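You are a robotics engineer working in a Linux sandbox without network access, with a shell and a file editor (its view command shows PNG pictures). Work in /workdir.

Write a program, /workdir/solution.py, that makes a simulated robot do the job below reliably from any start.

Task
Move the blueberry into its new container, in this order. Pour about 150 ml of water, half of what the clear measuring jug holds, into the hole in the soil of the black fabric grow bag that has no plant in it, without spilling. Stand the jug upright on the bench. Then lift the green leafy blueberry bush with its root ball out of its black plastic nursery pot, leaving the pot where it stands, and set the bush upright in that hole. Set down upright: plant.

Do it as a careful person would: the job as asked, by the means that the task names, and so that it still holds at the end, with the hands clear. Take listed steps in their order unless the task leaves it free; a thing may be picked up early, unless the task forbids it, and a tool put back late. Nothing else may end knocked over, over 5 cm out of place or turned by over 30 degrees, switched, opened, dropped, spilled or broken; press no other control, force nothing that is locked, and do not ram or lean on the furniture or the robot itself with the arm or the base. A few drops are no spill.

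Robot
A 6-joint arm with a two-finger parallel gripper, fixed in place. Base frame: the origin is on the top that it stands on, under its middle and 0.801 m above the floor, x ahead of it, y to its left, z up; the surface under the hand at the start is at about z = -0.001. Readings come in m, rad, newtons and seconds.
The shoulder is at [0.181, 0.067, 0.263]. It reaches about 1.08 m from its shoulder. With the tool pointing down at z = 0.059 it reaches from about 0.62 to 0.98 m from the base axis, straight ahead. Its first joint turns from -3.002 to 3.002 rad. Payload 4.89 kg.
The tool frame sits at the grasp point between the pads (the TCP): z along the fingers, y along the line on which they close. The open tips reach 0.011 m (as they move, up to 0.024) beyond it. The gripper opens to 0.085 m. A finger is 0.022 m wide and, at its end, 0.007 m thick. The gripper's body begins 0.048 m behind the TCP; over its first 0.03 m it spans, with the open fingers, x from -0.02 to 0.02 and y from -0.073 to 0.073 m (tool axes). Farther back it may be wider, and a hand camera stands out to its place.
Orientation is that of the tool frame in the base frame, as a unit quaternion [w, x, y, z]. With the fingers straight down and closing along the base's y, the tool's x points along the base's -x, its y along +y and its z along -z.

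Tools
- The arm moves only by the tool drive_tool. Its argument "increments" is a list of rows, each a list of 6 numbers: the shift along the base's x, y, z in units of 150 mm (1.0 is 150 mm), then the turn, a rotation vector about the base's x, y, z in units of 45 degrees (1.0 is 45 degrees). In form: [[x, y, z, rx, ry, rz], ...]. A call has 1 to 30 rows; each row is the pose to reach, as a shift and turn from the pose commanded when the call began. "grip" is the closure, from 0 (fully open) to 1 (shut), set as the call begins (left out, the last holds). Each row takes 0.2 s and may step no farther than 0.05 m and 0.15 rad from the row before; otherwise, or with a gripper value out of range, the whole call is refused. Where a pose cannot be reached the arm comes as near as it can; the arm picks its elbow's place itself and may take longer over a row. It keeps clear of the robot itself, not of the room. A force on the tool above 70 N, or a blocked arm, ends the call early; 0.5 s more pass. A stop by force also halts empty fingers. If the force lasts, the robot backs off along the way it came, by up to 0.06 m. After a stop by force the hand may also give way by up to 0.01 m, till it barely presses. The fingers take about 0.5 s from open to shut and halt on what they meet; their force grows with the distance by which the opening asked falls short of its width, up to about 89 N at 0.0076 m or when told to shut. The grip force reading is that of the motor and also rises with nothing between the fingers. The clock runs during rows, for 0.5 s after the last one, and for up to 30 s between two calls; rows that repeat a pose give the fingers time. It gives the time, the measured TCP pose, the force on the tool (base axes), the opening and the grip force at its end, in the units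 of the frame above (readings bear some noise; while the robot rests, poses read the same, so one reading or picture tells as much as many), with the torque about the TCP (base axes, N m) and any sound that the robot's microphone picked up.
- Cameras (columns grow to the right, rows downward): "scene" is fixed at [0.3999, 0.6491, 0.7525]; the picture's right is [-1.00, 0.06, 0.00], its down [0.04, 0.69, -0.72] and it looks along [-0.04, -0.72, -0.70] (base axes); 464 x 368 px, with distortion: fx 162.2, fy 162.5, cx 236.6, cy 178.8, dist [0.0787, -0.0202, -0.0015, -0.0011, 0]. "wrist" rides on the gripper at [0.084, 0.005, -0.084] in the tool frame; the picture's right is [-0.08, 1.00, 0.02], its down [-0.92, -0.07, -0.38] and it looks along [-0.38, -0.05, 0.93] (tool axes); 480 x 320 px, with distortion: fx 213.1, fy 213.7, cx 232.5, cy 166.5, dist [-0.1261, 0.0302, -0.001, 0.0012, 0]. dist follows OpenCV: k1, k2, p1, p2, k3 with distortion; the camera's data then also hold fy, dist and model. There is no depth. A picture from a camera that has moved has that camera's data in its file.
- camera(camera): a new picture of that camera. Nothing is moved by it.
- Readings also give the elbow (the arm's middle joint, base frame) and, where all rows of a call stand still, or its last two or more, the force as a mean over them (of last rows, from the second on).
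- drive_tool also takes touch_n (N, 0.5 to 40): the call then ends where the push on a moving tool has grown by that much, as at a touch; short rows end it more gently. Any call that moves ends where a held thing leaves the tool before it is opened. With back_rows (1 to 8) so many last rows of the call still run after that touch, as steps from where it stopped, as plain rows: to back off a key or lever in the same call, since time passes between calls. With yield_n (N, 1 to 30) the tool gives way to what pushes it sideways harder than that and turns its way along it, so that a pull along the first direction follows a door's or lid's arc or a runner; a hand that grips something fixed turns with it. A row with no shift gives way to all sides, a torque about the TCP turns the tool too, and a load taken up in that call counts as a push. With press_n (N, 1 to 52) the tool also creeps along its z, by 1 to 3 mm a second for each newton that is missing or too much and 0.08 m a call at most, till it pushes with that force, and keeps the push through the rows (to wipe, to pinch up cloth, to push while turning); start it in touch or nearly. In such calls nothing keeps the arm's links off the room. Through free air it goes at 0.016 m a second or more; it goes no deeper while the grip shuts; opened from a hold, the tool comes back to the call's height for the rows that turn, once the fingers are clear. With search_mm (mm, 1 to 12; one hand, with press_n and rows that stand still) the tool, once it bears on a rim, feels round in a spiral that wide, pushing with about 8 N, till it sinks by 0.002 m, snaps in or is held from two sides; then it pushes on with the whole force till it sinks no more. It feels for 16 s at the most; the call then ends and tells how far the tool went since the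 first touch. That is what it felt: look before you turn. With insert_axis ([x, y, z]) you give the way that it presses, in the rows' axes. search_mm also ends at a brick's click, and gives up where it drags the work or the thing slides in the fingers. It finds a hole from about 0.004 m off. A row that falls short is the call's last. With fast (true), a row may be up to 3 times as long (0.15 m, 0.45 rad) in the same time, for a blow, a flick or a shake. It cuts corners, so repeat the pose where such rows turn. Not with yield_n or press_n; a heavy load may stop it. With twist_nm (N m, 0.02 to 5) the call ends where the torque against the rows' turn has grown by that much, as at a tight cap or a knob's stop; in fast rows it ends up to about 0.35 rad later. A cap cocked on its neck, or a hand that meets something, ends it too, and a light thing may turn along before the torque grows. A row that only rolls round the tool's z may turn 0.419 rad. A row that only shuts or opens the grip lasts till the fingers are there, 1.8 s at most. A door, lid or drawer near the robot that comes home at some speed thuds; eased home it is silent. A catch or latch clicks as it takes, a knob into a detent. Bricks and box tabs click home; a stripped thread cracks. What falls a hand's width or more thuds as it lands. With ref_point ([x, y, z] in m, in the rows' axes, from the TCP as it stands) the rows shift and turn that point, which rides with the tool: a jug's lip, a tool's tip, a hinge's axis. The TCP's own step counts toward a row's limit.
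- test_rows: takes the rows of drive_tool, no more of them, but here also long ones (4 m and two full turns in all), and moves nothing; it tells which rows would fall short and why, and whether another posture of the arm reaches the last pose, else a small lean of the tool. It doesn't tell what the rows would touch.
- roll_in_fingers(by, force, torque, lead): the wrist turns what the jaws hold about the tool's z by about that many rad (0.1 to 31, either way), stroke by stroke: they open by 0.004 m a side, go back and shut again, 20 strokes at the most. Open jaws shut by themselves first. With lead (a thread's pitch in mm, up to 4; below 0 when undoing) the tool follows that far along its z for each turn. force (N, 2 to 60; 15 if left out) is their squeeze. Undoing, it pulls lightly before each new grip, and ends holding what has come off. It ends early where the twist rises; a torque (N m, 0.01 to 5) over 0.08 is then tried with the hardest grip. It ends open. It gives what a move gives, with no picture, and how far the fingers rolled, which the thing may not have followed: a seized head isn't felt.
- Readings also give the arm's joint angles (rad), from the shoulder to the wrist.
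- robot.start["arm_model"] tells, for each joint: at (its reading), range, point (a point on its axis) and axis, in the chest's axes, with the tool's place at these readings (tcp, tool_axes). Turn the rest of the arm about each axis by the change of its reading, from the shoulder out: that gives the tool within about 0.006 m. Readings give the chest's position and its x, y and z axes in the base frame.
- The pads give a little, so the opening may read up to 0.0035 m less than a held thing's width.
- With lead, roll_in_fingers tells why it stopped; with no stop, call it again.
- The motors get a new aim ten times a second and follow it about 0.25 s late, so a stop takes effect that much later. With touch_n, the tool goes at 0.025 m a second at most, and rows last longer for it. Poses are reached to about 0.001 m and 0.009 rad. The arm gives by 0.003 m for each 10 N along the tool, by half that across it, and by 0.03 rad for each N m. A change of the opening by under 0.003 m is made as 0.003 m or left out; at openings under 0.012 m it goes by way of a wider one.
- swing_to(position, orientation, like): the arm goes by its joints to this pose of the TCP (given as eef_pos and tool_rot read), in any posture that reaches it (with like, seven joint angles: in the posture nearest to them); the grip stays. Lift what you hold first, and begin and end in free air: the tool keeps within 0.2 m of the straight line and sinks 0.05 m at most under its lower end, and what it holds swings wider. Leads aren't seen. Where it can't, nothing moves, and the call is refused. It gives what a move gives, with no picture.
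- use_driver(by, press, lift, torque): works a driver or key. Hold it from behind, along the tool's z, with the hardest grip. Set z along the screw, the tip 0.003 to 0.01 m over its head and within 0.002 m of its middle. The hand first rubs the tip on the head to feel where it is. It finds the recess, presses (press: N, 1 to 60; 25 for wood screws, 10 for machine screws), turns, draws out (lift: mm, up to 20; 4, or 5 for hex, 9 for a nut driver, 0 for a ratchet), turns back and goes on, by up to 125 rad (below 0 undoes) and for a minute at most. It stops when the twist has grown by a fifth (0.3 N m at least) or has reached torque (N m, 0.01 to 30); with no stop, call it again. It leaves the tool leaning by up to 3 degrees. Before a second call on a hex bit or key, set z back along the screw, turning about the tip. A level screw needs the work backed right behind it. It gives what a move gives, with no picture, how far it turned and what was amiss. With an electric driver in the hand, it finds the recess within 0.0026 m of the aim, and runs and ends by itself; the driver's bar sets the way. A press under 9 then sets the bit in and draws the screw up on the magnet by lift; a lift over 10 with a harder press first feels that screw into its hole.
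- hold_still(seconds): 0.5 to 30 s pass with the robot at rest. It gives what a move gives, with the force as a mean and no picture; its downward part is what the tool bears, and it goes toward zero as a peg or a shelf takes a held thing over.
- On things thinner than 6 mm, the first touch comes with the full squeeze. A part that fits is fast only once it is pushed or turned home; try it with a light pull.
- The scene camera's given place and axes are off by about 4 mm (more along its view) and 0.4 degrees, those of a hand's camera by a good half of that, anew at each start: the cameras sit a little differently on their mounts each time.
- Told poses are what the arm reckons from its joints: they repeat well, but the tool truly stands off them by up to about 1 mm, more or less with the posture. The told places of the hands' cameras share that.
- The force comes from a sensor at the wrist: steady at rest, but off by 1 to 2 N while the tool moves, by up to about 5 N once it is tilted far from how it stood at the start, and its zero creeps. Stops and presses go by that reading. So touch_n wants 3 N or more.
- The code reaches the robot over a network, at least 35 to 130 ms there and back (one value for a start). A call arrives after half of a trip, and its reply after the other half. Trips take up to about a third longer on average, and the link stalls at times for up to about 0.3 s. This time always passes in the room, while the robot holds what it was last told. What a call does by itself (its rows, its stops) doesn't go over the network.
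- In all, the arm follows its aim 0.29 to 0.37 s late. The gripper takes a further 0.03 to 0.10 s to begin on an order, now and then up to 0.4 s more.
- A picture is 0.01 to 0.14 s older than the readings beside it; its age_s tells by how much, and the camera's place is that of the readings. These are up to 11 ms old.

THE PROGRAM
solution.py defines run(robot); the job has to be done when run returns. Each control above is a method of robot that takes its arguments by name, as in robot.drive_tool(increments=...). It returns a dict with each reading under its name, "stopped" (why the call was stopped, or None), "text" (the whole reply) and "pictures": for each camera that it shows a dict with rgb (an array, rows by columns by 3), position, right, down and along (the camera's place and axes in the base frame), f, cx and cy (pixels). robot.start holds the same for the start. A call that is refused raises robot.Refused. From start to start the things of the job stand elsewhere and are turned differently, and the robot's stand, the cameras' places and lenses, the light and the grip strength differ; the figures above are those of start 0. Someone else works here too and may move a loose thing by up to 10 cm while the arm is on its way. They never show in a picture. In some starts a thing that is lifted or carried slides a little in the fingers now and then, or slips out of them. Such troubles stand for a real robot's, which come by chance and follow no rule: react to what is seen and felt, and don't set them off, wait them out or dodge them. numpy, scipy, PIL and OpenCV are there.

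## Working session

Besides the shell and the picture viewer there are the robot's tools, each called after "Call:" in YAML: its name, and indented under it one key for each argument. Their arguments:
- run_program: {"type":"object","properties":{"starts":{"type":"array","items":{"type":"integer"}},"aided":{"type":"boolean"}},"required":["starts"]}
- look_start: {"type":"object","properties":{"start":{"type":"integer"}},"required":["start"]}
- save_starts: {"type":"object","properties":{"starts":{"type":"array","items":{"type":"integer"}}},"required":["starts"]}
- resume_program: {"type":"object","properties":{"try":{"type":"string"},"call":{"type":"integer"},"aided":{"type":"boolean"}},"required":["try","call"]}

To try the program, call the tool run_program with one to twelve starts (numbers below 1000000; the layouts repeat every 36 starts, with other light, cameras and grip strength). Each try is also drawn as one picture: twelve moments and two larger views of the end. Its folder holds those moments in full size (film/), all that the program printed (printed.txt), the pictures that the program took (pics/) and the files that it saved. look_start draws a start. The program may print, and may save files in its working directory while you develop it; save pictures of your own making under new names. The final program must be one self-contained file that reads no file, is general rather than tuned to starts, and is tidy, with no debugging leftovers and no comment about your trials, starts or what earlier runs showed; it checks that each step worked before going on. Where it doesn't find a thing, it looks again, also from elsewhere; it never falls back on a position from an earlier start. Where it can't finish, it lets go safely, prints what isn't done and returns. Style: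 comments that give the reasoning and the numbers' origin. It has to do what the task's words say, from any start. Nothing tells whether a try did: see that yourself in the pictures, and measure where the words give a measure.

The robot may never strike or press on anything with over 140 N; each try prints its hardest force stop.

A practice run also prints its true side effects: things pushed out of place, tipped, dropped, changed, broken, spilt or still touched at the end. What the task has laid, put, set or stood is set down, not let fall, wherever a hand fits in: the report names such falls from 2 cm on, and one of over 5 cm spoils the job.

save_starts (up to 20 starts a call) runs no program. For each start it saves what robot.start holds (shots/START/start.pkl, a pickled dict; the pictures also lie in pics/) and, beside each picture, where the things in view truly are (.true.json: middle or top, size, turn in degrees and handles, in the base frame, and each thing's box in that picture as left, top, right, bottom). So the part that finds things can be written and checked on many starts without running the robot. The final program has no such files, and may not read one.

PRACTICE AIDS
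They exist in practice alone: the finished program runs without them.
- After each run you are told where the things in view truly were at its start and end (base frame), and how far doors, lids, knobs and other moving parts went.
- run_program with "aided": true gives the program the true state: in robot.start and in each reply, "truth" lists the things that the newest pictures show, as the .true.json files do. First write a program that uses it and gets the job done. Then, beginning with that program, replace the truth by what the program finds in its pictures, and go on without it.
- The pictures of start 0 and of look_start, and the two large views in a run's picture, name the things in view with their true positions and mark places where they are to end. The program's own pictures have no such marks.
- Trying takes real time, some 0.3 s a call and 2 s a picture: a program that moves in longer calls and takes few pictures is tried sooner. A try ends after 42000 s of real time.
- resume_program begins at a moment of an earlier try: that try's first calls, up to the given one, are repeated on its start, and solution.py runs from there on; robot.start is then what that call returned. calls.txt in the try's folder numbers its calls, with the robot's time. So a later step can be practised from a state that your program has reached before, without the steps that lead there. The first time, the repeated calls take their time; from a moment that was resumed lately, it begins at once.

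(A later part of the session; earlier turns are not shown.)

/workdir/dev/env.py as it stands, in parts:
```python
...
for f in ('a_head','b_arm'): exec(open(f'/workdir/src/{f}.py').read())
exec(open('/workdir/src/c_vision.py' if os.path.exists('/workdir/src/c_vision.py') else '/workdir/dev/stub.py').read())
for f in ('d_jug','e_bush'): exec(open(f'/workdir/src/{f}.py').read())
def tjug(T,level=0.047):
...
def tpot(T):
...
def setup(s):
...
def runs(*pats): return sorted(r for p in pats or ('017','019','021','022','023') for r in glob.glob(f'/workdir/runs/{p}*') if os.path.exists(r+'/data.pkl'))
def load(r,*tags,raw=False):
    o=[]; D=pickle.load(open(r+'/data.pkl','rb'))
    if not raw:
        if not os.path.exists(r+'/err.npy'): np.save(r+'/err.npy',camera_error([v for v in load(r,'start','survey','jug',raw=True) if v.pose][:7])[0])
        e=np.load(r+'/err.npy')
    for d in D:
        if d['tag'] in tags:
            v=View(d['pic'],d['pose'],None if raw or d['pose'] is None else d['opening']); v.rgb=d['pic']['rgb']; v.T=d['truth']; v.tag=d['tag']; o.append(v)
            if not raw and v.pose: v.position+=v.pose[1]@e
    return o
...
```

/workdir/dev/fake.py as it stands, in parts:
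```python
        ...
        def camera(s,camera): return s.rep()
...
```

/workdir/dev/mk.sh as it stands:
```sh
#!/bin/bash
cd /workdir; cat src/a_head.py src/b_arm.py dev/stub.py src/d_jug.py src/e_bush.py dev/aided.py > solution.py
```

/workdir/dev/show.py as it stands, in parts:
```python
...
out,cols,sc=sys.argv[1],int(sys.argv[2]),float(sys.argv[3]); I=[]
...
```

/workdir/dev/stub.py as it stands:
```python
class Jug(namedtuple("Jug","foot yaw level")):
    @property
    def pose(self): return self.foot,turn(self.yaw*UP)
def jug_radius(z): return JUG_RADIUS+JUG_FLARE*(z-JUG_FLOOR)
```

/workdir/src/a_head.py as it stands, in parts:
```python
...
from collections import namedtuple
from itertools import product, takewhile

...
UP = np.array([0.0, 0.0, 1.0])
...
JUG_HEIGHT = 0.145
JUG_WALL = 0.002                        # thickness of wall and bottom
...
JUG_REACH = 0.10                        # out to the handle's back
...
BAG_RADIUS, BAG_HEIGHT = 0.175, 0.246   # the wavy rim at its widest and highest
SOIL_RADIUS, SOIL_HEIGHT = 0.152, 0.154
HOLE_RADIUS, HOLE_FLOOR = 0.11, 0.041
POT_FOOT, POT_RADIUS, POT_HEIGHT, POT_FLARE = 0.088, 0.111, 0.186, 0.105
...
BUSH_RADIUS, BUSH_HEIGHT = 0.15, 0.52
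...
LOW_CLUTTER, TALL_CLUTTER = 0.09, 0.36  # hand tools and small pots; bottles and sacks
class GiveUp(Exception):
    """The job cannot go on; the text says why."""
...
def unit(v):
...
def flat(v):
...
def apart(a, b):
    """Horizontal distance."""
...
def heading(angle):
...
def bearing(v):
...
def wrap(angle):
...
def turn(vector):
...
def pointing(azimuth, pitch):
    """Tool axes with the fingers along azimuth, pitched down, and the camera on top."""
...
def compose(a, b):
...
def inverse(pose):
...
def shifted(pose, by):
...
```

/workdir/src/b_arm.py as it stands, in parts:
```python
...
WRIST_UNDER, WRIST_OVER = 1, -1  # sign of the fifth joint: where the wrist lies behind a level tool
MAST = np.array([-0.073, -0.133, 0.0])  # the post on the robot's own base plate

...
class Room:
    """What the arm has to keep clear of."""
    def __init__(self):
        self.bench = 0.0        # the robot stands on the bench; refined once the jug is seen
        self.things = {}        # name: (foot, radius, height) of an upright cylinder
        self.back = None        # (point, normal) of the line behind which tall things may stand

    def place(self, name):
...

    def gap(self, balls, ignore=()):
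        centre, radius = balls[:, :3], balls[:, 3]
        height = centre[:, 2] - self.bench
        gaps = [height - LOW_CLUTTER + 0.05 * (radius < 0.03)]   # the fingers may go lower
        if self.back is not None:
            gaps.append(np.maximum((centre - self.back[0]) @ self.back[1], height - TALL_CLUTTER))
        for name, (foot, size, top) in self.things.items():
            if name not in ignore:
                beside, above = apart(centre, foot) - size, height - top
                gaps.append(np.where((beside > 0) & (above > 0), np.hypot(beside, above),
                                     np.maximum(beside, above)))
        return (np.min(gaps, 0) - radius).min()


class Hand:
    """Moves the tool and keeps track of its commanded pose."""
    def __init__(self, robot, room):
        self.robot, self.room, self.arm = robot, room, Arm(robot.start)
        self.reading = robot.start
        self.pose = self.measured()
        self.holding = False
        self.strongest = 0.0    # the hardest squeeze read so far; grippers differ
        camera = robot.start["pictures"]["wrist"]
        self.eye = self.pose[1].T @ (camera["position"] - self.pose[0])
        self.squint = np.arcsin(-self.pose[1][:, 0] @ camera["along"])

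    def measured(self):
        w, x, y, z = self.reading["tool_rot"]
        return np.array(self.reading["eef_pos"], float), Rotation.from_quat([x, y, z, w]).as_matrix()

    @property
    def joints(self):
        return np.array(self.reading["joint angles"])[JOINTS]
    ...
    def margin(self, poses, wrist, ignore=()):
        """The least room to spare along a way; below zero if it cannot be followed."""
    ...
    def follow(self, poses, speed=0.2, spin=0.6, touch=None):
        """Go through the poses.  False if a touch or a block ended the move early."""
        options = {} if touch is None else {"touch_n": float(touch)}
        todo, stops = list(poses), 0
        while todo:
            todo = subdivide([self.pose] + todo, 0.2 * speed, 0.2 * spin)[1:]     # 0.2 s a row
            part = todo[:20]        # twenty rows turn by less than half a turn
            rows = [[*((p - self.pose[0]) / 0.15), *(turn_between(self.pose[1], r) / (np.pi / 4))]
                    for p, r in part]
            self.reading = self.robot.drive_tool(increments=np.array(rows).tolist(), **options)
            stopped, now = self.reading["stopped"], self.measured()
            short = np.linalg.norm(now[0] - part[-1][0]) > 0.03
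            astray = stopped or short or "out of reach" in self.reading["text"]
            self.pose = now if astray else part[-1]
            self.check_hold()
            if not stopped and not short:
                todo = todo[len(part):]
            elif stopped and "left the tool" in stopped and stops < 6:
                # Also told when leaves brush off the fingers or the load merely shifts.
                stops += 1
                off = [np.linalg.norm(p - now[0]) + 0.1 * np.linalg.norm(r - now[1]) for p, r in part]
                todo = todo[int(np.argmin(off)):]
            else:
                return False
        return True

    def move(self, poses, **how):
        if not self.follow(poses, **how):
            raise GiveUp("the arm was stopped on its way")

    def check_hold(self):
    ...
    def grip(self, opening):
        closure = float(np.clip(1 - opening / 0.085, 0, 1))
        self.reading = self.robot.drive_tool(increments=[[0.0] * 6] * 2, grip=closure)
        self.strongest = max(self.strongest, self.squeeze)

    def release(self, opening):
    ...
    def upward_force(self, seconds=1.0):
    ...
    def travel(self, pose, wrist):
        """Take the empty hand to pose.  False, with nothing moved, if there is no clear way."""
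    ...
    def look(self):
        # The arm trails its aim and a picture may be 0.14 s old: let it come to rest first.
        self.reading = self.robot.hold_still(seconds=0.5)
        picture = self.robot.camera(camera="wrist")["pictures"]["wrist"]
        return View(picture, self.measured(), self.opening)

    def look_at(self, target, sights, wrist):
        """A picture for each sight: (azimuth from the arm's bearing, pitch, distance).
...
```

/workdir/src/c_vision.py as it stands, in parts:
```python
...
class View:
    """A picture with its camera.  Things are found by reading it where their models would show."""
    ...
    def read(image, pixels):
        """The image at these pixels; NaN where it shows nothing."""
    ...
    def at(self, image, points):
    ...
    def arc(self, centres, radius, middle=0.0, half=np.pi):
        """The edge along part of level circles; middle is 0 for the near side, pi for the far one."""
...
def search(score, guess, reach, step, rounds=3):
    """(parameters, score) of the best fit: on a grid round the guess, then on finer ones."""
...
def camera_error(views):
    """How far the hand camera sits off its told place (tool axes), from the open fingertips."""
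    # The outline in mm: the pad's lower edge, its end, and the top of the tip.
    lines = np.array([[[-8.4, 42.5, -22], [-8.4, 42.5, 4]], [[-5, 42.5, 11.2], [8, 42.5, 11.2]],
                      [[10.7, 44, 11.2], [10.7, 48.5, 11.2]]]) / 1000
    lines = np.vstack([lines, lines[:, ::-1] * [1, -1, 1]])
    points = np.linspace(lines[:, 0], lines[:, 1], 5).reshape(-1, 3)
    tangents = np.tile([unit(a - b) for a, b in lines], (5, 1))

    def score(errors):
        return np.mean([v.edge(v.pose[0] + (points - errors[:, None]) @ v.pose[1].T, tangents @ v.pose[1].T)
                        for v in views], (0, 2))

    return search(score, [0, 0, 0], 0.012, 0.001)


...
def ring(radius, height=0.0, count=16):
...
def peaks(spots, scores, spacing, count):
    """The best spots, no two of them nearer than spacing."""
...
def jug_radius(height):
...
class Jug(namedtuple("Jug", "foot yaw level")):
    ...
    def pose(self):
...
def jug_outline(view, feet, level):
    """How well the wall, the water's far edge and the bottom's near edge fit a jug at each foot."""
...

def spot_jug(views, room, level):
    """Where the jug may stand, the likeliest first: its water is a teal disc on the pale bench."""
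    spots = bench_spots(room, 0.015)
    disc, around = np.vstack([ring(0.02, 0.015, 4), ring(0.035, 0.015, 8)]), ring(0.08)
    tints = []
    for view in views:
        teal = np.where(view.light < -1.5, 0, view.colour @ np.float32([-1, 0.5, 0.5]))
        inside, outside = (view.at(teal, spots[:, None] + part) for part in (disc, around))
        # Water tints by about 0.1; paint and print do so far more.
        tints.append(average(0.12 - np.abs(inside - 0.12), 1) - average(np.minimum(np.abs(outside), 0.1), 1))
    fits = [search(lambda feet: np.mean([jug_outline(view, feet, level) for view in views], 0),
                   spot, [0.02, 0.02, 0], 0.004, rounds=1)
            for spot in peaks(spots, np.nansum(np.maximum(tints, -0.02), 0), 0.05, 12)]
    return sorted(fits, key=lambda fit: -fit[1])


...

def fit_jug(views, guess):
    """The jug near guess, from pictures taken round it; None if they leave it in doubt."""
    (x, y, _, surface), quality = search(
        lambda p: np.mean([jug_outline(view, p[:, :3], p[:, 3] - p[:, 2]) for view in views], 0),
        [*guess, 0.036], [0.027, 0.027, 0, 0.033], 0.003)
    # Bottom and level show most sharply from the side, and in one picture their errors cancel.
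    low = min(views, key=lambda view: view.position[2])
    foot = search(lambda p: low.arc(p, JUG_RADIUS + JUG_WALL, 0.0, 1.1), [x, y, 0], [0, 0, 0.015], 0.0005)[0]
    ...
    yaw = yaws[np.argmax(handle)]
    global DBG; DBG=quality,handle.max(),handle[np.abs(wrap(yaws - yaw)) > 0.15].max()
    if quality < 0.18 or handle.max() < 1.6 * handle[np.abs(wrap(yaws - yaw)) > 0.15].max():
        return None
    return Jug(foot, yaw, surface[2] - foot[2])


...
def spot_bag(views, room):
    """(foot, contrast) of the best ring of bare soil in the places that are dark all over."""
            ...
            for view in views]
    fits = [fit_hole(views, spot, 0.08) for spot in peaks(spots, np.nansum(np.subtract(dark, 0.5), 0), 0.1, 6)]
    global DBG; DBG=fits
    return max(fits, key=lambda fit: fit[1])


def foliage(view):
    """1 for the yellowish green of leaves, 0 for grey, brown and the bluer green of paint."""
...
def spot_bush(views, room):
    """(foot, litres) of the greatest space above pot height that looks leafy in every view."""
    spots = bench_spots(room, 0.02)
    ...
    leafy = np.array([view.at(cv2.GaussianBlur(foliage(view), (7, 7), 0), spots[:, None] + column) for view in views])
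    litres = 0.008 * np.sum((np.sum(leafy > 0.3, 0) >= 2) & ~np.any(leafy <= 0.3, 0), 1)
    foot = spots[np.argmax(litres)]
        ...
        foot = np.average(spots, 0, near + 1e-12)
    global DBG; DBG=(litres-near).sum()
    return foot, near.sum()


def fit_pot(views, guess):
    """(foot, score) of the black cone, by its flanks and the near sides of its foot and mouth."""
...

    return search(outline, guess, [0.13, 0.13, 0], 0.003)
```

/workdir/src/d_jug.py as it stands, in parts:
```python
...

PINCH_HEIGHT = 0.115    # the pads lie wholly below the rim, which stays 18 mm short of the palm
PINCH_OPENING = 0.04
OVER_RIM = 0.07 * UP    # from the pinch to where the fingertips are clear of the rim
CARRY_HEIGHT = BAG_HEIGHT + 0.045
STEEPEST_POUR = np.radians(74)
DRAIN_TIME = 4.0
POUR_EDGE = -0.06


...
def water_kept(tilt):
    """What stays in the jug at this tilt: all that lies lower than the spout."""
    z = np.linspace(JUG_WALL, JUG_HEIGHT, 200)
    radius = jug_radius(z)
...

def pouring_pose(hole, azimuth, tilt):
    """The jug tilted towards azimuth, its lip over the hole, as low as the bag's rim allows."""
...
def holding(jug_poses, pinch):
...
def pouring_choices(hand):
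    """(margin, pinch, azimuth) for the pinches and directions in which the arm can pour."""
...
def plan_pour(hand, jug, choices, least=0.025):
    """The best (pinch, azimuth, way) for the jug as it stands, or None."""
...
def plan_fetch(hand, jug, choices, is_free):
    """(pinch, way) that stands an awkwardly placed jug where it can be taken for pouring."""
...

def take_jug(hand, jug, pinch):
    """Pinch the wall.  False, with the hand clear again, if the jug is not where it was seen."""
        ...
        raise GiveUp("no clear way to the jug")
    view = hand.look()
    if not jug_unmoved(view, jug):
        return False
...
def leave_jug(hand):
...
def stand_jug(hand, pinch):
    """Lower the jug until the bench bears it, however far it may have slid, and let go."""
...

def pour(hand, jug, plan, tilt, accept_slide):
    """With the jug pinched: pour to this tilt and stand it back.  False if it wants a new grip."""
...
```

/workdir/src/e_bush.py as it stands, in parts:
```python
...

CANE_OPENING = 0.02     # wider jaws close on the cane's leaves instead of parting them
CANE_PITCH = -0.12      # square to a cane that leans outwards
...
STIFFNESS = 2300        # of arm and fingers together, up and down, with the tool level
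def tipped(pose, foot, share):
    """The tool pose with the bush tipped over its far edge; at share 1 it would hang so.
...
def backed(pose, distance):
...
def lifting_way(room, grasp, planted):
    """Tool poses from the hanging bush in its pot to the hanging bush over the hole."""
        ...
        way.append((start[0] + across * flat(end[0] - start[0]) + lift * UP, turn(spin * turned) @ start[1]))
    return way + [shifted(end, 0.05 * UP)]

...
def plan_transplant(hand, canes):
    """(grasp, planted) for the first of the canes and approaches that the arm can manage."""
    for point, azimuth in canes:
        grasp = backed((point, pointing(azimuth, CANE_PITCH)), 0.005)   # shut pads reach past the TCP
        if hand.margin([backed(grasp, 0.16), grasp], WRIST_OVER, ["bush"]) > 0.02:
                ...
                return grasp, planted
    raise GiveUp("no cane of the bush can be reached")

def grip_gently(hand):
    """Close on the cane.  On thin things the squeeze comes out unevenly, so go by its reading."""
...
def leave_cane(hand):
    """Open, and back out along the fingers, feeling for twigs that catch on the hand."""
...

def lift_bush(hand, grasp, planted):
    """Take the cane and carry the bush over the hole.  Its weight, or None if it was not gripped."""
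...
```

View /workdir/dev/a.png

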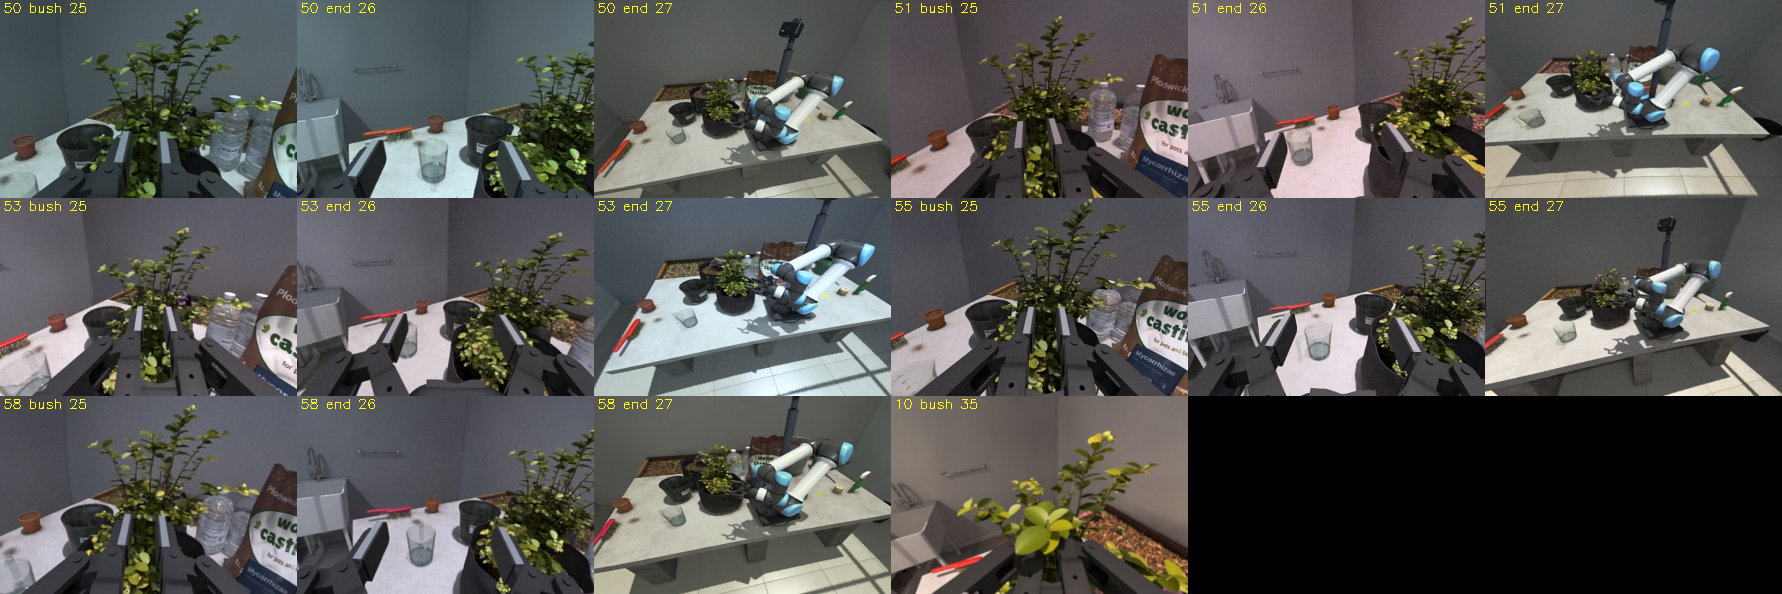

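```bash
cd /workdir && python3 - <<'E'
s=open('src/c_vision.py').read()
s=s.replace("    global DBG; DBG=quality,handle.max(),handle[np.abs(wrap(yaws - yaw)) > 0.15].max()\n","").replace("    global DBG; DBG=fits\n","").replace("    global DBG; DBG=(litres-near).sum()\n","")
s=s.replace('''def fit_jug(views, guess):
    """The jug near guess, from pictures taken round it; None if they leave it in doubt."""''','''def fit_jug(views, guess):
    """(jug, score, lead of the handle's best fit over its next) from pictures taken round it."""''')
s=s.replace('''    if quality < 0.18 or handle.max() < 1.6 * handle[np.abs(wrap(yaws - yaw)) > 0.15].max():
        return None
    return Jug(foot, yaw, surface[2] - foot[2])
''','''    jug = Jug(foot, yaw, surface[2] - foot[2])
    rival = max(handle[np.abs(wrap(yaws - yaw)) > 0.15].max(), 0.03)
    return jug, min(quality, jug_outline(low, foot[None], jug.level)[0]), handle.max() / rival


def jug_unmoved(view, jug):
    """Whether the water's round edge shows where it should in a picture from above."""
    surface, score = search(lambda p: view.arc(p, jug_radius(jug.level), np.pi, 2.0),
                            jug.foot + jug.level * UP, [0.02, 0.02, 0], 0.002, rounds=2)
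    global DBG; DBG=score,apart(surface, jug.foot)
    return score > 0.15 and apart(surface, jug.foot) < 0.01
''')
s=s.replace('''    litres = 0.008 * np.sum((np.sum(leafy > 0.3, 0) >= 2) & ~np.any(leafy <= 0.3, 0), 1)''','''    litres = 0.008 * np.sum(np.sum(leafy > 0.3, 0) - 2 * np.sum(leafy <= 0.3, 0) >= 2, 1)''').replace("looks leafy in every view","looks leafy in nearly all views")
s+='''

def spot_canes(views, middle):
    """Where bare canes cross the level through middle: thin dark lines that all views agree on."""
    def ridges(view):
        tone = view.colour @ np.float32([-0.7, 1, 0.2])     # low for brown; higher for leaf and wall
        left, right = (np.roll(tone, by, 1) - tone for by in (2, -2))       # a cane is 3 px wide
        return np.nan_to_num(np.tanh((left + right + np.minimum(left, right)) / 0.24))

    x, y = np.meshgrid(*[np.arange(-0.1, 0.1, 0.001)] * 2)
    level, rises = np.dstack([x, y, 0 * x]), np.linspace(-0.03, 0.03, 17)
    maps = [ridges(view) for view in views]
    # Canes fan out as if from a point 0.3 m lower, give or take a slope of 0.2.
    slices = [np.nan_to_num([view.at(ridge, middle + level * (1 + z / 0.3) + z * UP)
                             for view, ridge in zip(views, maps)]).mean(0) for z in rises]
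    scores = np.max([np.mean([cv2.warpAffine(cut, np.float32([[1, 0, a * z], [0, 1, b * z]]), cut.shape)
                              for cut, z in zip(slices, 1000 * rises)], 0)
                     for a, b in product(np.linspace(-0.21, 0.21, 7), repeat=2)], 0).ravel()
    # Canes score 0.4 and more, chance alignments of leaves under 0.2.
    return peaks(middle + level.reshape(-1, 3), np.where(scores > 0.28, scores, np.nan), 0.02, 12)


def container_shift(before, now, foot, radius):
    """How far a black container has moved between two pictures of the fixed camera."""
    points = foot + np.vstack([ring(r, 0.03, 60) for r in np.arange(radius - 0.08, radius + 0.05, 0.01)])
    was, black = (np.clip(-1.2 - view.light, 0, 0.4) for view in (before, now))     # shadows stay lighter
    was = before.at(was, points)

    def likeness(shifts):
        return -np.nan_to_num(np.abs(now.at(black, points + shifts[:, None]) - was), nan=0.1).mean(1)

    shift, best = search(likeness, [0, 0, 0], [0.12, 0.12, 0], 0.01)
    moved = np.linalg.norm(shift) > 0.012 and best > 0.6 * likeness(np.zeros((1, 3)))[0]
    return shift if moved else np.zeros(3)


'''
open('src/c_vision.py','w').write(s)

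open('src/c_look.py','w').write('''# ---------------------------------------------------------------- looking round

# Sights, as Hand.look_at takes them; each later group is for a second look from elsewhere.
JUG_SIGHTS = ([(1.0, 0.9, 0.26), (0.35, 0.65, 0.27), (-0.35, 0.42, 0.27), (-1.3, 0.8, 0.25)],
              [(-1.7, 0.65, 0.27), (-0.85, 0.55, 0.27), (-0.1, 1.1, 0.27), (0.75, 0.55, 0.27)])
POT_SIGHTS = ([(-0.5, 0.45, 0.42), (-1.0, 0.4, 0.38), (-1.5, 0.4, 0.38)],
              [(-1.7, 0.5, 0.42), (-1.25, 0.35, 0.42), (-0.75, 0.35, 0.42)])
HOLE_SIGHTS = [(0.0, 1.45, 0.45)], [(-0.6, 1.3, 0.48)]
CANE_SIGHTS = [(azimuth, 0.2, 0.315) for azimuth in np.linspace(-0.6, 0.3, 9)]


def overlook(hand, bearings):
    """Pictures of the bench from high above it."""
    poses = [(flat(hand.arm.root) + 0.52 * heading(angle) + (BUSH_HEIGHT + 0.1) * UP,
              pointing(angle, np.pi / 2) @ turn(np.pi * UP)) for angle in bearings]
    return [hand.look() for pose in poses if hand.travel(pose, WRIST_UNDER)]


def survey(hand):
    """Find bag, bush and jug, and with them the room that the arm has."""
    room, pictures = hand.room, hand.robot.start["pictures"]
    views = [View(pictures["scene"]), View(pictures["wrist"], hand.pose, hand.opening)]
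    hand.move([shifted(hand.pose, max(BUSH_HEIGHT + 0.08 - hand.pose[0][2], 0) * UP)])
    hand.grip(WIDE_OPEN)
    room.things = {"unseen": (np.zeros(3), 2.0, BUSH_HEIGHT)}
    for bearings in ((0.25, -0.2, -0.65), (-1.1, -0.4, 0.05, 0.7, 1.15)):
        views += overlook(hand, bearings)
        (hole, contrast), (bush, litres) = spot_bag(views[1:], room), spot_bush(views, room)
        if contrast > 0.2 and litres > 3:       # a clear view of the ring gives 0.4, the bush 8 litres
            break
    else:
        raise GiveUp("the empty grow bag and the bush were not both found")
    room.things = {"bag": (hole, BAG_RADIUS, BAG_HEIGHT), "bush": (bush, BUSH_RADIUS, BUSH_HEIGHT),
                   "jug": (spot_jug(views, room)[0], JUG_REACH, JUG_HEIGHT)}
    find_containers(hand)
    hand.calibrate()


def drift(hand, name, radius):
    """How far the bag or the pot has been moved since it was last seen; the room follows suit."""
    now = hand.scene()
    shift = container_shift(hand.room.pictured[name], now, hand.room.place(name), radius)
    if shift.any():
        hand.room.put(name, hand.room.place(name) + shift)
        hand.room.pictured[name] = now
    return shift


def measure(hand, name, radius, height, sights, fit, least):
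    """Fit a container in close pictures, during which it must have stood still."""
    room = hand.room
    for group in 2 * sights:
        room.pictured[name] = hand.scene()
        views = hand.look_at(room.place(name) + height * UP, group, WRIST_UNDER)
        if views and not drift(hand, name, radius).any():
            foot, score = fit(views, room.place(name), 0.13)
            if score > least:
                room.put(name, foot)
                return
    raise GiveUp(f"the {name} could not be made out from close by")


def find_containers(hand):
    # The least scores lie midway between those of true fits and of the best false ones.
    hand.grip(WIDE_OPEN)
    measure(hand, "bag", BAG_RADIUS, SOIL_HEIGHT, HOLE_SIGHTS, fit_hole, 0.22)
    measure(hand, "bush", POT_RADIUS, 0.11, POT_SIGHTS, fit_pot, 0.17)


def find_jug(hand):
    """The upright jug with its water level, from close by; if it has gone, search the bench."""
    room, tried = hand.room, []
    hand.grip(WIDE_OPEN)
    for _ in range(4):
        guess, views = room.place("jug"), []
        for sights, needed in zip(JUG_SIGHTS, (2.0, 1.2)):
            views += hand.look_at(guess + 0.09 * UP, sights, WRIST_UNDER)
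            if len(views) >= 2:
                jug, score, lead = fit_jug(views, guess)
                if score > 0.18 and lead > needed:      # a jug scores 0.3 to 0.5, clutter 0.1
                    room.bench = jug.foot[2]
                    room.put("jug", jug.foot)
                    return jug
        tried.append(guess)
        spots = spot_jug(overlook(hand, (0.5, 0.0, -0.5)) + [hand.scene()], room)
        room.put("jug", next(spot for spot in spots if np.sum(apart(np.array(tried), spot) < 0.02) < 2))
    raise GiveUp("no upright jug with water in it was found")


def free_bench(hand, jug):
    """A test of whether the bench is pale and bare from the jug to a spot."""
    views = [View(hand.robot.start["pictures"]["scene"]), hand.scene()]     # shaded in different places
    bare = [np.float32((view.light > -0.75) & (np.ptp(view.colour, 2) < 0.3)) for view in views]

    def is_free(spot):
        points = np.linspace(jug.foot, spot, 8)[:, None] + np.vstack([ring(0.03), ring(0.07)])
        points = points[apart(points, jug.foot) > JUG_REACH]
        seen = np.any([view.at(image, points) > 0.5 for view, image in zip(views, bare)], 0)
        return np.sum(~seen) <= 3 and all(apart(spot, foot) > radius + JUG_REACH + 0.05
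                                          for name, (foot, radius, _) in hand.room.things.items() if name != "jug")

    return is_free


def find_canes(hand, height):
    """(point, azimuth of approach) for the canes that the fingers can get at, the handiest first."""
    middle = hand.room.place("bush") + height * UP
    views = hand.look_at(middle, CANE_SIGHTS, WRIST_OVER)
    canes = spot_canes(views, middle) if len(views) >= 4 else []
    outward, found = bearing(middle - hand.arm.root), []
    for cane in sorted(canes, key=lambda cane: abs(wrap(bearing(middle - cane) - outward))):
        # Pointing at the bush's axis, the fingers bear its weight without being prised apart.
        radial = bearing(middle - cane)
        for azimuth in radial + np.sign(wrap(outward - radial)) * np.radians([0, 4, 8, 12, 16]):
            ahead, aside, _ = (np.subtract(canes, cane) @ turn(azimuth * UP)).T
            if 0.02 < apart(cane, middle) < 0.07 and np.sum((ahead < 0.02) & (np.abs(aside) < 0.018)) == 1:
                found.append((cane, azimuth))
    return found


''')
s=open('src/c_vision.py').read()
s=s.replace("def spot_jug(views, room, level):","def spot_jug(views, room):").replace('''    fits = [search(lambda feet: np.mean([jug_outline(view, feet, level) for view in views], 0),
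                   spot, [0.02, 0.02, 0], 0.004, rounds=1)''','''    fits = [search(lambda p: np.mean([jug_outline(view, p[:, :3], p[:, 3]) for view in views], 0),
                   [*spot, 0.036], [0.02, 0.02, 0, 0.02], 0.004, rounds=1)''').replace("    return sorted(fits, key=lambda fit: -fit[1])","    return [fit[:3] for fit, _ in sorted(fits, key=lambda fit: -fit[1])]")
s=s.replace("def fit_pot(views, guess):","def fit_pot(views, guess, reach):").replace("return search(outline, guess, [0.13, 0.13, 0], 0.003)","return search(outline, guess, [reach, reach, 0], 0.003)")
open('src/c_vision.py','w').write(s)

s=open('src/b_arm.py').read()
s=s.replace('''MAST = np''','''WIDE_OPEN = 0.085
MAST = np''',1).replace("1 - opening / 0.085","1 - opening / WIDE_OPEN")
s=s.replace('''        self.back = None        # (point, normal) of the line behind which tall things may stand
''','''        self.pictured = {}      # name: the scene camera's view from when the thing was measured
''').replace('''    def gap(self, balls''','''    def put(self, name, foot):
        self.things[name] = (foot, *self.things[name][1:])

    def gap(self, balls''').replace('''        if self.back is not None:
            gaps.append(np.maximum((centre - self.back[0]) @ self.back[1], height - TALL_CLUTTER))
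''','''        if "bag" in self.things:        # tall supplies stand behind the row of bag and bush
            bag = self.things["bag"][0]
            front = heading(bearing(self.things["bush"][0] - bag) + np.pi / 2)
            gaps.append(np.maximum((centre - bag) @ front + 0.16, height - TALL_CLUTTER))
''')
s=s.replace('''        self.holding = False
        self.strongest''','''        self.holding = False
        self.trail = []         # the poses passed since the fingers last moved
        self.strongest''',1)
s=s.replace('''
    def measured(self):''','''        self.eye_error, self.finger_views = np.zeros(3), []

    def measured(self):''',1)
a=s.index("            self.pose = now if astray"); b=s.index("    def move(self")
s=s[:a]+'''            self.pose = now if astray else part[-1]
            off = [np.linalg.norm(p - now[0]) + 0.1 * np.linalg.norm(r - now[1]) for p, r in part]
            passed = int(np.argmin(off)) if stopped or short else len(part)
            self.trail, todo = self.trail + todo[:passed], todo[passed:]
            self.check_hold()
            # That a thing "left the tool" is also told when leaves brush off or a load merely shifts.
            stops += bool(stopped)
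            if (stopped or short) and not (stopped and "left the tool" in stopped and stops < 7):
                return False
        return True

'''+s[b:]
s=s.replace('''        self.strongest = max(self.strongest, self.squeeze)
''','''        self.strongest, self.trail = max(self.strongest, self.squeeze), [self.pose]
''')
s=s.replace('''        return View(picture, self.measured(), self.opening)
''','''        pose = self.measured()
        if not self.eye_error.any():
            self.finger_views.append(View(picture, pose))
        view = View(picture, pose, self.opening)
        view.position += pose[1] @ self.eye_error
        return view

    def calibrate(self):
        self.eye_error = camera_error(self.finger_views)

    def scene(self):
        return View(self.robot.camera(camera="scene")["pictures"]["scene"])
''')
open('src/b_arm.py','w').write(s)
E
cat > dev/t26.py <<'E'
exec(open('/workdir/dev/env.py').read())
rng=np.random.default_rng(0)
for r in runs():
    V=load(r,'jug')[:4]; j=fit_jug(V,tjug(V[0].T).foot)[0]; o=[]
    for tag in ('above','held'):
        v=load(r,tag)[0]; k=tjug(v.T); k=j._replace(foot=j.foot+k.foot-tjug(V[0].T).foot); ok=jug_unmoved(v,k); o.append('%s %.2f %.0f'%(ok,DBG[0],DBG[1]*1000))
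        f=[]
        for _ in range(40): f.append((jug_unmoved(v,k._replace(foot=k.foot+rng.uniform(0.025,0.1)*heading(rng.uniform(0,7)))),DBG[0]))
        o.append('false %d %.2f |'%(sum(a for a,b in f),max(b for a,b in f)))
    S=[v for v in load(r,'start','end') if not v.pose]
    if len(S)==2: T=S[0].T; o+=[container_shift(*S,tpot(T)[0],POT_RADIUS)[:2],container_shift(*S,flat(T['open grow bag']['centre']),BAG_RADIUS)[:2]]
    if len(S)==2 and load(r,'bush'):
        p,l=spot_bush(load(r,'bush')[-1:]+load(r,'end'),Room()); o+=[((p-T['open grow bag']['centre'])[:2]*1000).round(),round(l,1)]
    print(r[-7:],*o)
E
python3 dev/t26.py
```

```text
_start0 True 0.48 2 false 0 0.48 | True 0.31 3 false 0 0.32 |
start10 True 0.37 3 false 2 0.38 | False 0.19 23 false 0 0.29 |
_start3 True 0.60 2 false 0 0.25 | True 0.34 5 false 0 0.34 |
start37 True 0.49 2 false 2 0.20 | True 0.31 5 false 0 0.32 |
start38 True 0.55 1 false 2 0.23 | True 0.37 3 false 0 0.37 |
start40 True 0.51 4 false 1 0.51 | True 0.29 6 false 0 0.29 |
start41 True 0.40 2 false 0 0.40 | True 0.24 4 false 0 0.24 |
start42 True 0.58 2 false 3 0.59 | True 0.20 4 false 1 0.21 |
start43 True 0.47 3 false 0 0.47 | True 0.29 5 false 0 0.29 |
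start44 False 0.21 25 false 0 0.25 | True 0.32 5 false 0 0.32 |
start45 True 0.55 2 false 2 0.54 | True 0.29 3 false 0 0.15 |
start46 True 0.36 3 false 1 0.36 | False 0.22 20 false 0 0.23 |
start47 True 0.48 2 false 2 0.49 | True 0.15 8 false 0 0.13 |
start48 True 0.53 1 false 1 0.53 | True 0.39 2 false 1 0.39 | [0. 0.] [0. 0.] [ 24. -80.] 5.9
start49 True 0.36 2 false 1 0.20 | True 0.27 5 false 0 0.27 |
start42 True 0.55 3 false 1 0.55 | True 0.20 5 false 0 0.15 | [0. 0.] [0. 0.] [   8. -118.] 9.0
start50 True 0.49 2 false 1 0.24 | True 0.16 4 false 0 0.17 | [0. 0.] [0. 0.] [  -1. -127.] 8.3
start51 True 0.50 3 false 2 0.51 | True 0.37 5 false 0 0.15 | [0. 0.] [0. 0.] [  18. -126.] 10.1
start52 True 0.48 0 false 2 0.20 | True 0.26 3 false 0 0.25 | [0. 0.] [0. 0.] [  -6. -198.] 6.1
start53 True 0.38 1 false 2 0.38 | True 0.21 2 false 1 0.16 | [0. 0.] [0. 0.] [ 16. -25.] 4.3
start54 True 0.43 1 false 1 0.24 | True 0.30 4 false 2 0.29 | [0. 0.] [0. 0.] [   1. -155.] 8.1
start55 True 0.31 2 false 0 0.31 | False 0.07 8 false 0 0.15 | [0. 0.] [0. 0.] [ -23. -163.] 8.4
start56 True 0.51 1 false 0 0.19 | True 0.33 1 false 0 0.16 | [0. 0.] [0. 0.] [  63. -198.] 7.5
start57 True 0.48 3 false 1 0.48 | True 0.30 4 false 0 0.29 | [0. 0.] [0. 0.] [  -9. -124.] 9.0
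start58 True 0.56 3 false 2 0.57 | True 0.40 5 false 0 0.40 | [0. 0.] [0. 0.] [ -10. -104.] 6.7
start59 True 0.55 1 false 1 0.55 | True 0.31 4 false 0 0.16 | [0. 0.] [0. 0.] [  16. -128.] 9.5
start60 True 0.50 2 false 2 0.51 | True 0.30 4 false 0 0.31 | [0. 0.] [0. 0.] [  16. -141.] 6.9
```

```bash
cd /workdir && python3 - <<'E'
s=open('src/c_vision.py').read()
s=s.replace("    global DBG; DBG=score,apart(surface, jug.foot)\n    return score > 0.15 and","    return score > 0.24 and")
s=s.replace('''def fit_pot(views''','''def crown_share(view, foot):
    """The share of leaves where the upper canes of an upright bush at foot would show."""
    crown = np.vstack([ring(0.04, height) for height in np.linspace(0.3, 0.42, 7)])
    return np.nan_to_num(view.at(cv2.GaussianBlur(foliage(view), (7, 7), 0), foot + crown)).mean()


def fit_pot(views''')
open('src/c_vision.py','w').write(s)

s=open('src/d_jug.py').read()
s=s.replace("PINCH_HEIGHT = 0.115    # the pads lie wholly below the rim, which stays 18 mm short of the palm","PINCH_HEIGHT = 0.109    # deep, to leave room for sliding; the rim stays 12 mm short of the palm")
s=s.replace("OVER_RIM = 0.07 * UP    #","OVER_RIM = 0.075 * UP   #").replace("CARRY_HEIGHT = BAG_HEIGHT + 0.045","CARRY_HEIGHT = BAG_HEIGHT + 0.05")
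s=s.replace("STEEPEST_POUR = np.radians(74)\nDRAIN_TIME = 4.0\nPOUR_EDGE = -0.06\n","""STEEPEST_POUR = np.radians(74)      # leaves a third of the usual filling
DRAIN_TIME = 4.0
POUR_EDGE = -0.0615     # x at which water runs over, from levels measured after known tilts
WATER_WEIGHT = 0.00981  # per millilitre
NEAR_ENOUGH = 20        # a shortfall not worth another pour; levels read to about 6 ml
""")
s=s.replace("z = np.linspace(JUG_WALL, JUG_HEIGHT, 200)","z = np.linspace(0, JUG_HEIGHT, 200)")
s=s.replace('''def pouring_pose(''','''def tilt_keeping(water):
    return brentq(lambda tilt: water_kept(tilt) - max(water, 10), 0.3, 1.55)


def pouring_pose(''',1)
s=s.replace('''def take_jug(hand, jug, pinch):''','''def take_jug(hand, jug, pinch, confirmed):''').replace('''    view = hand.look()
    if not jug_unmoved(view, jug):''','''    if not confirmed and not jug_unmoved(hand.look(), jug):''')
a=s.index("def pour(hand")
s=s[:a]+'''def tip_out(hand, pinch, azimuth, amount, keep):
    """Tilt the jug over the hole until keep is left in it, and right it again.

    A jug that has slid sags in the fingers and gives too little.  So it is weighed before
    and after, at one and the same tilt, where the force sensor's error is the same too."""
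    def poses(first, last):
        return holding([pouring_pose(hole, azimuth, t) for t in np.linspace(first, last, 10)], pinch)

    hole, tilt = hand.room.place("bag"), tilt_keeping(keep)
    brink = tilt_keeping(keep + amount) - 0.15      # well short of the first drop
    hand.move(poses(0, brink), spin=0.3)
    before = hand.upward_force(3.0)
    for _ in range(3):
        hand.move(poses(brink, tilt), spin=0.06)    # slowly, for a thin stream
        hand.upward_force(DRAIN_TIME)
        hand.move(poses(tilt, brink), spin=0.3)
        short = amount - (hand.upward_force(3.0) - before) / WATER_WEIGHT
        tilt = tilt_keeping(water_kept(tilt) - 0.8 * min(short, 60))
        if short < NEAR_ENOUGH or hand.margin(poses(brink, tilt), WRIST_UNDER, ["jug"]) < 0:
            break
    hand.move(poses(brink, 0), spin=0.3)


def pour(hand, jug, plan, keep):
    """With the jug pinched: carry it to the hole, pour, and stand it back in its place."""
    pinch, azimuth, way = plan
    hover = compose(shifted(jug.pose, 0.05 * UP), pinch)
    hand.move([hover], speed=0.05)
    hand.move(holding(way, pinch))
    drift(hand, "bag", BAG_RADIUS)
    tip_out(hand, pinch, azimuth, jug.water - keep, keep)
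    hand.move(holding(way[::-1], pinch))
    hand.move([hover], speed=0.1)
    stand_jug(hand, pinch)


def water_hole(hand):
    choices = pouring_choices(hand)
    if not choices:
        raise GiveUp("the arm cannot tilt the jug over the hole")
    jug, poured, confirmed = find_jug(hand), False, False
    for _ in range(10):
        if not poured:
            full = jug.water
            keep = full - (150 + full / 2) / 2      # between "150 ml" and "half", where they differ
        plan, taken = plan_pour(hand, jug, choices), False
        pinch, *_, way = plan or plan_fetch(hand, jug, choices, free_bench(hand, jug))
        try:
            taken = take_jug(hand, jug, pinch, confirmed)
            if taken and plan:
                poured = True
                pour(hand, jug, plan, keep)
            elif taken:
                hand.move(holding(way, pinch), speed=0.06)
                stand_jug(hand, pinch)
        except Slipped:
            leave_jug(hand)
        hand.room.put("jug", compose(hand.pose, inverse(pinch))[0])
        last, jug = jug, find_jug(hand)
        confirmed = not taken and apart(jug.foot, last.foot) < 0.005
        if jug.water < keep + NEAR_ENOUGH:
            return f"Poured {full - jug.water:.0f} ml of {full:.0f} ml and stood the jug on the bench."
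    raise GiveUp("the jug could not be held and poured")


'''
open('src/d_jug.py','w').write(s)

s=open('src/e_bush.py').read()
s=s.replace("CANE_OPENING = 0.02 ","CANE_HEIGHT = 0.403     # the bare stretch above the thick foliage and below the leafy tips\nCANE_OPENING = 0.02 ",1)
s=s.replace("CANE_PITCH)), 0.005) ","CANE_PITCH)), 0.008) ")
s=s.replace('''    """(grasp, planted) for the first of the canes and approaches that the arm can manage."""''','''    """(grasp, planted) for the first of the canes and approaches that the arm can manage, or None."""''').replace('''    raise GiveUp("no cane of the bush can be reached")''','''    return None''')
a=s.index("def lift_bush")
s=s[:a]+'''def take_cane(hand, grasp):
    """Grip the cane.  The empty hand's force reading, or None if the cane was not gripped."""
    if not hand.travel(backed(grasp, 0.16), WRIST_OVER):
        raise GiveUp("no clear way to the bush")
    hand.grip(CANE_OPENING)
    free = hand.upward_force()
    for pose in (backed(grasp, 0.12), backed(grasp, 0.06), grasp):
        if not hand.follow([pose], touch=3.5) or drift(hand, "bush", POT_RADIUS).any():
            return None         # a push of 5 N up here would tip the bush over
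    hand.holding = grip_gently(hand)
    return free if hand.holding else None


def carry_bush(hand, grasp, planted, free):
    """Lift the bush out of its pot and carry it over the hole.  Its weight."""
    pot, way = hand.room.place("bush"), lifting_way(hand.room, grasp, planted)
    hand.move([shifted(tipped(grasp, pot, s), 0.02 * s * UP) for s in (0.5, 1)], speed=0.03)
    hand.move(way[:3], speed=0.05, spin=0.15)
    weight = free - hand.upward_force(2.0)
    if weight < 5:
        raise Slipped
    # From here on the weight tells the hold: a cane that leaves the pads still hangs by its twigs.
    hand.holding = False
    hand.move(way[3:5], speed=0.07, spin=0.15)
    if free - hand.upward_force(2.0) < 0.5 * weight:        # the pause also lets the swing die down
        raise Slipped
    return weight


def lower_bush(hand, landing, free, weight):
    """Lower the hanging bush into the hole.  Whether the hole's floor took it."""
    hand.move([(flat(landing[0]) + hand.pose[0][2] * UP, landing[1]), shifted(landing, 0.16 * UP)], speed=0.06)
    hand.upward_force(2.0)
    for _ in range(8):          # the ball may brush the hole's wall on its way down
        hand.follow([shifted(landing, -0.03 * UP)], touch=0.3 * weight)
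        borne = (free - hand.upward_force()) / weight
        if hand.pose[0][2] < landing[0][2] + 0.06 and borne < 0.8:
            return True
        if borne < 0.3:         # it stands on the soil beside the hole
            break
    hand.move([shifted(landing, 0.18 * UP)], speed=0.04)
    return False


def set_bush(hand, planted, free, weight):
    """Bring the hanging bush down on the hole's floor, then stand it up and unload it."""
    planted = shifted(planted, drift(hand, "bag", BAG_RADIUS))
    floor = hand.room.place("bag") + HOLE_FLOOR * UP
    # A cane that has slid behind the pads hangs a pad's length nearer to the hand.
    for ahead in (0.03, 0.015, 0.045) if hand.opening < 0.001 else (0.0, 0.02, -0.02):
        shift = ahead * unit(flat(planted[1][:, 2]))
        landing = shifted(tipped(planted, floor, 1), shift)
        if lower_bush(hand, landing, free, weight):
            break
    else:
        raise GiveUp("the root ball does not reach the bottom of the hole")
    planted, floor = shifted(planted, shift + (hand.pose[0][2] - landing[0][2]) * UP), floor + shift
    for share in (0.75, 0.5, 0.25, 0.0, 0.0):
        hand.move([tipped(planted, floor, share)], speed=0.03)
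        borne = free - hand.upward_force(0.5)
        planted = shifted(planted, np.clip((0.6 * weight * share - borne) / STIFFNESS, -0.006, 0.006) * UP)
    hand.move([planted], speed=0.03)


def turn_aside(hand):
    """So near the base the hand cannot back far away from the bush: turn the whole arm aside."""
    root = hand.arm.root
    side = np.sign(np.cross(hand.room.place("bag") - root, hand.pose[0] - root)[2]) or 1.0
    arc = [compose((root, turn(side * angle * UP)), shifted(hand.pose, -root))
           for angle in np.linspace(0, 0.6, 13)]
    hand.follow(takewhile(lambda pose: hand.margin([pose], WRIST_OVER, ["bush"]) > 0, arc), speed=0.08)


def transplant(hand):
    room, misses = hand.room, 0
    for _ in range(7):
        find_containers(hand)
        # After a miss, try a little lower or higher, in case a leaf was in the way.
        plan = plan_transplant(hand, find_canes(hand, CANE_HEIGHT + (0, -0.004, 0.004, 0)[misses % 4]))
        free = plan and take_cane(hand, plan[0])
        if free is None:
            misses += 1
        else:
            grasp, planted = plan
            try:
                set_bush(hand, planted, free, carry_bush(hand, grasp, planted, free))
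                break
            except Slipped:
                if apart(hand.pose[0], room.place("bush")) > POT_RADIUS:
                    raise GiveUp("the bush fell out of the fingers")
                # Twigs may still hang on the hand: leave by the way it came, which sets them back.
                hand.follow([tipped(grasp, room.place("bush"), 1)], speed=0.03)
                hand.release(CANE_OPENING)
                hand.follow([tipped(grasp, room.place("bush"), s) for s in (0.5, 0)], speed=0.03)
        if plan:
            leave_cane(hand)
    else:
        raise GiveUp("no cane of the bush could be found and held")
    leave_cane(hand)
    views = [hand.look()]
    turn_aside(hand)
    if min(crown_share(view, room.place("bag") + HOLE_FLOOR * UP) for view in views + [hand.scene()]) < 0.15:
        raise GiveUp("the bush is not seen upright over the hole")
    return "Set the bush upright in the hole."


# ---------------------------------------------------------------- the job

def let_go(hand):
    """After a failure: take anything held back the way it came, open, and draw the fingers out."""
    hand.holding = False
    if hand.opening < 0.012:
        hand.follow(hand.trail[::-1], speed=0.06, spin=0.2)
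        if hand.wrist == WRIST_OVER:
            leave_cane(hand)
        else:
            leave_jug(hand)


def run(robot):
    hand = Hand(robot, Room())
    todo = {"pouring water into the hole": water_hole, "setting the bush in the hole": transplant}
    try:
        survey(hand)
        for name, step in list(todo.items()):
            print(step(hand))
            del todo[name]
    except (GiveUp, robot.Refused) as trouble:
        print(f"Not done: {' and '.join(todo)} ({trouble}).")
        with suppress(GiveUp, robot.Refused):
            let_go(hand)
'''
s=s.replace("    return way + [shifted(end, 0.05 * UP)]","    return way + [shifted(end, 0.05 * UP)]")
open('src/e_bush.py','w').write(s)
s=open('src/a_head.py').read().replace("from itertools","from contextlib import suppress\nfrom itertools"); open('src/a_head.py','w').write(s)
s=open('dev/env.py').read().replace("for f in ('d_jug','e_bush')","for f in ('c_look','d_jug','e_bush')"); open('dev/env.py','w').write(s)
E
cat > dev/spy.py <<'E'


# ---- development wrapper: logs calls and pictures; the program above never sees the truth
import pickle,inspect,time,traceback
np.set_printoptions(precision=4,suppress=True,linewidth=200)
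LOG=open('log.txt','w'); TR={}; DATA=[]; CALLS=[]
def log(*a): print(*a,file=LOG,flush=True)
def upd(r):
    for x in (r.get('truth') or []): TR[x['name']]=x
def where():
    f=inspect.currentframe(); N=[]
    while f: N.append(f.f_code.co_name if f.f_code.co_name!='measure' else {'bag':'bag','bush':'pot'}[f.f_locals['name']]); f=f.f_back
    for n in N:
        t=dict(overlook='survey',drift='drift',bag='bag',pot='pot',find_jug='jug2' if POURED else 'jug',take_jug='above',find_canes='cane',free_bench='free',transplant='bush',water_hole='pour',survey='begin').get(n)
        if t: return t
    return ''
POURED=[]
class Spy:
    def __init__(s,r): s.r=r; s.start=r.start; s.Refused=r.Refused; upd(r.start); s.last=r.start; s.keep(r.start,'start')
    def keep(s,r,tag):
        w,x,y,z=s.last['tool_rot']; pose=np.array(s.last['eef_pos']),Rotation.from_quat([x,y,z,w]).as_matrix()
        for k in sorted(r['pictures']): DATA.append(dict(tag=tag if k=='wrist' or tag not in('bag','pot') else 'ref',pic=dict(r['pictures'][k]),pose=pose if k=='wrist' else None,opening=s.last['finger_gap'],truth=dict(TR)))
    def __getattr__(s,n):
        def f(**k):
            r=getattr(s.r,n)(**k); upd(r); tag=where()
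            if n=='camera': s.keep(r,tag); return r
            s.last=r; ex=[l[:110] for l in r['text'].split('\n') if ':' not in l or 'reach' in l or 'sound' in l]
            log('  ',tag,n[:5],r['clock'],r['eef_pos'],r.get('mean force',r['wrist_force']),r['finger_gap'],r['gripper_force'],{a:round(b,3) for a,b in k.items() if a in('grip','touch_n')},
              *[(TR[t]['centre'],TR[t]['yaw'],TR[t]['tilt']) for t in [('blueberry plant' if tag in('pot','cane','bush') else 'measuring jug')] if t in TR],(r['stopped'] or '')[15:50],ex or '',r['joint angles'] if ex else '')
            CALLS.append(dict(n=n,k=k,tag=tag,truth=dict(TR),r={a:b for a,b in r.items() if a not in ('pictures','truth')}))
            return r
        return f
def traced(name,show):
    g=globals(); f=g[name]
    def w(*a):
        r=f(*a); t=show(r,*a)
        if t is not None: log(name.upper(),t)
        return r
    g[name]=w
for n in ('spot_bag','spot_bush','fit_pot','jug_unmoved','crown_share','camera_error'): traced(n,lambda r,*a:r)
traced('fit_hole',lambda r,*a:r if a[2]>0.1 else None); traced('spot_jug',lambda r,*a:r[0]); traced('fit_jug',lambda r,*a:(r[0].foot,round(np.degrees(r[0].yaw)),round(r[0].water),np.round(r[1:],2),len(a[0])))
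traced('spot_canes',lambda r,*a:(len(a[0]),[((c-a[1])[:2]*1000).round().astype(int).tolist() for c in r])); traced('container_shift',lambda r,*a:r if r.any() else None)
traced('tip_out',lambda r,*a:POURED.append(1) or (round(np.degrees(bearing(a[1][0]))),round(a[3]),round(np.degrees(tilt_keeping(a[4])),1).item(),[round(c['r']['mean force'][2]/0.00981) for c in CALLS if c['k'].get('seconds')==3.0]))
traced('lower_bush',lambda r,*a:r); traced('take_cane',lambda r,*a:str(r)); traced('take_jug',lambda r,*a:r); traced('plan_fetch',lambda r,*a:r[1][-1][0])
real_run=run
def run(robot):
    try: real_run(Spy(robot))
    finally: pickle.dump(DATA,open('data.pkl','wb')); pickle.dump(CALLS,open('calls.pkl','wb'))
E
cat > dev/mk.sh <<'E'
#!/bin/bash
cd /workdir; cat src/a_head.py src/b_arm.py src/c_vision.py src/c_look.py src/d_jug.py src/e_bush.py > solution.py
[ "$1" = final ] || cat dev/spy.py >> solution.py
E
sed -i 's/    return search(score, \[0, 0, 0\], 0.012, 0.001)$/    return search(score, [0, 0, 0], 0.012, 0.001)[0]/' src/c_vision.py; sed -i 's/if v.pose\]\[:7\])\[0\])/if v.pose][:7]))/' dev/env.py
dev/mk.sh; python3 -m pyflakes solution.py | head; cat > dev/t27.py <<'E'
exec(open('/workdir/dev/env.py').read())
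print([(t,round(water_kept(np.radians(t)))) for t in (60,64.8,65.8,66.8,67.8,68.8,69.8,70.8,74)])
for r in runs('021'):
    V=load(r,'bush')[-1:]+load(r,'end')[-1:]; f=flat(V[0].T['open grow bag']['centre'])+0.036*UP
    print([crown_share(v,f).round(2).item() for v in V+load(r,'start')[:1]],end='')
for r in ('017_start3','019_start44'):
    S=load('/workdir/runs/'+r,'start'); hand,T=setup(int(r[9:])%36); hand.scene=lambda:S[0]; j=tjug(T); f=free_bench(hand,j); print()
    inw=bearing(hand.arm.root-j.foot); print([[int(f(j.foot+d*heading(inw+s))) for d in (0.06,0.12,0.18,0.24,0.3)] for s in (0,-0.5,0.5,-1.2,1.2)])
E
python3 dev/t27.py; python3 dev/show.py dev/a.png 4 0.9 019_start44:jug,above
```

```text
[(60, 333), (64.8, 234), (65.8, 215), (66.8, 197), (67.8, 179), (68.8, 162), (69.8, 145), (70.8, 129), (74, 82)]
[0.3199999928474426, 0.9700000286102295, 0.019999999552965164][0.3700000047683716, 0.9700000286102295, 0.05000000074505806][0.44999998807907104, 0.9300000071525574, 0.0][0.1599999964237213, 0.8399999737739563, 0.0][0.15000000596046448, 0.9700000286102295, 0.009999999776482582][0.27000001072883606, 0.9300000071525574, 0.0][0.3799999952316284, 0.7599999904632568, 0.009999999776482582][0.20999999344348907, 0.699999988079071, 0.0][0.47999998927116394, 0.8299999833106995, 0.0][0.36000001430511475, 0.9300000071525574, 0.03999999910593033][0.4000000059604645, 0.9300000071525574, 0.0][0.33000001311302185, 0.8500000238418579, 0.0]
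[[1, 1, 1, 1, 1], [1, 1, 1, 1, 1], [1, 1, 0, 0, 0], [1, 1, 1, 1, 0], [1, 1, 0, 0, 0]]
[[0, 0, 0, 0, 0], [1, 1, 1, 1, 1], [0, 0, 0, 0, 0], [1, 1, 1, 1, 1], [0, 0, 0, 0, 0]]
python3.13: No module named pyflakes
```

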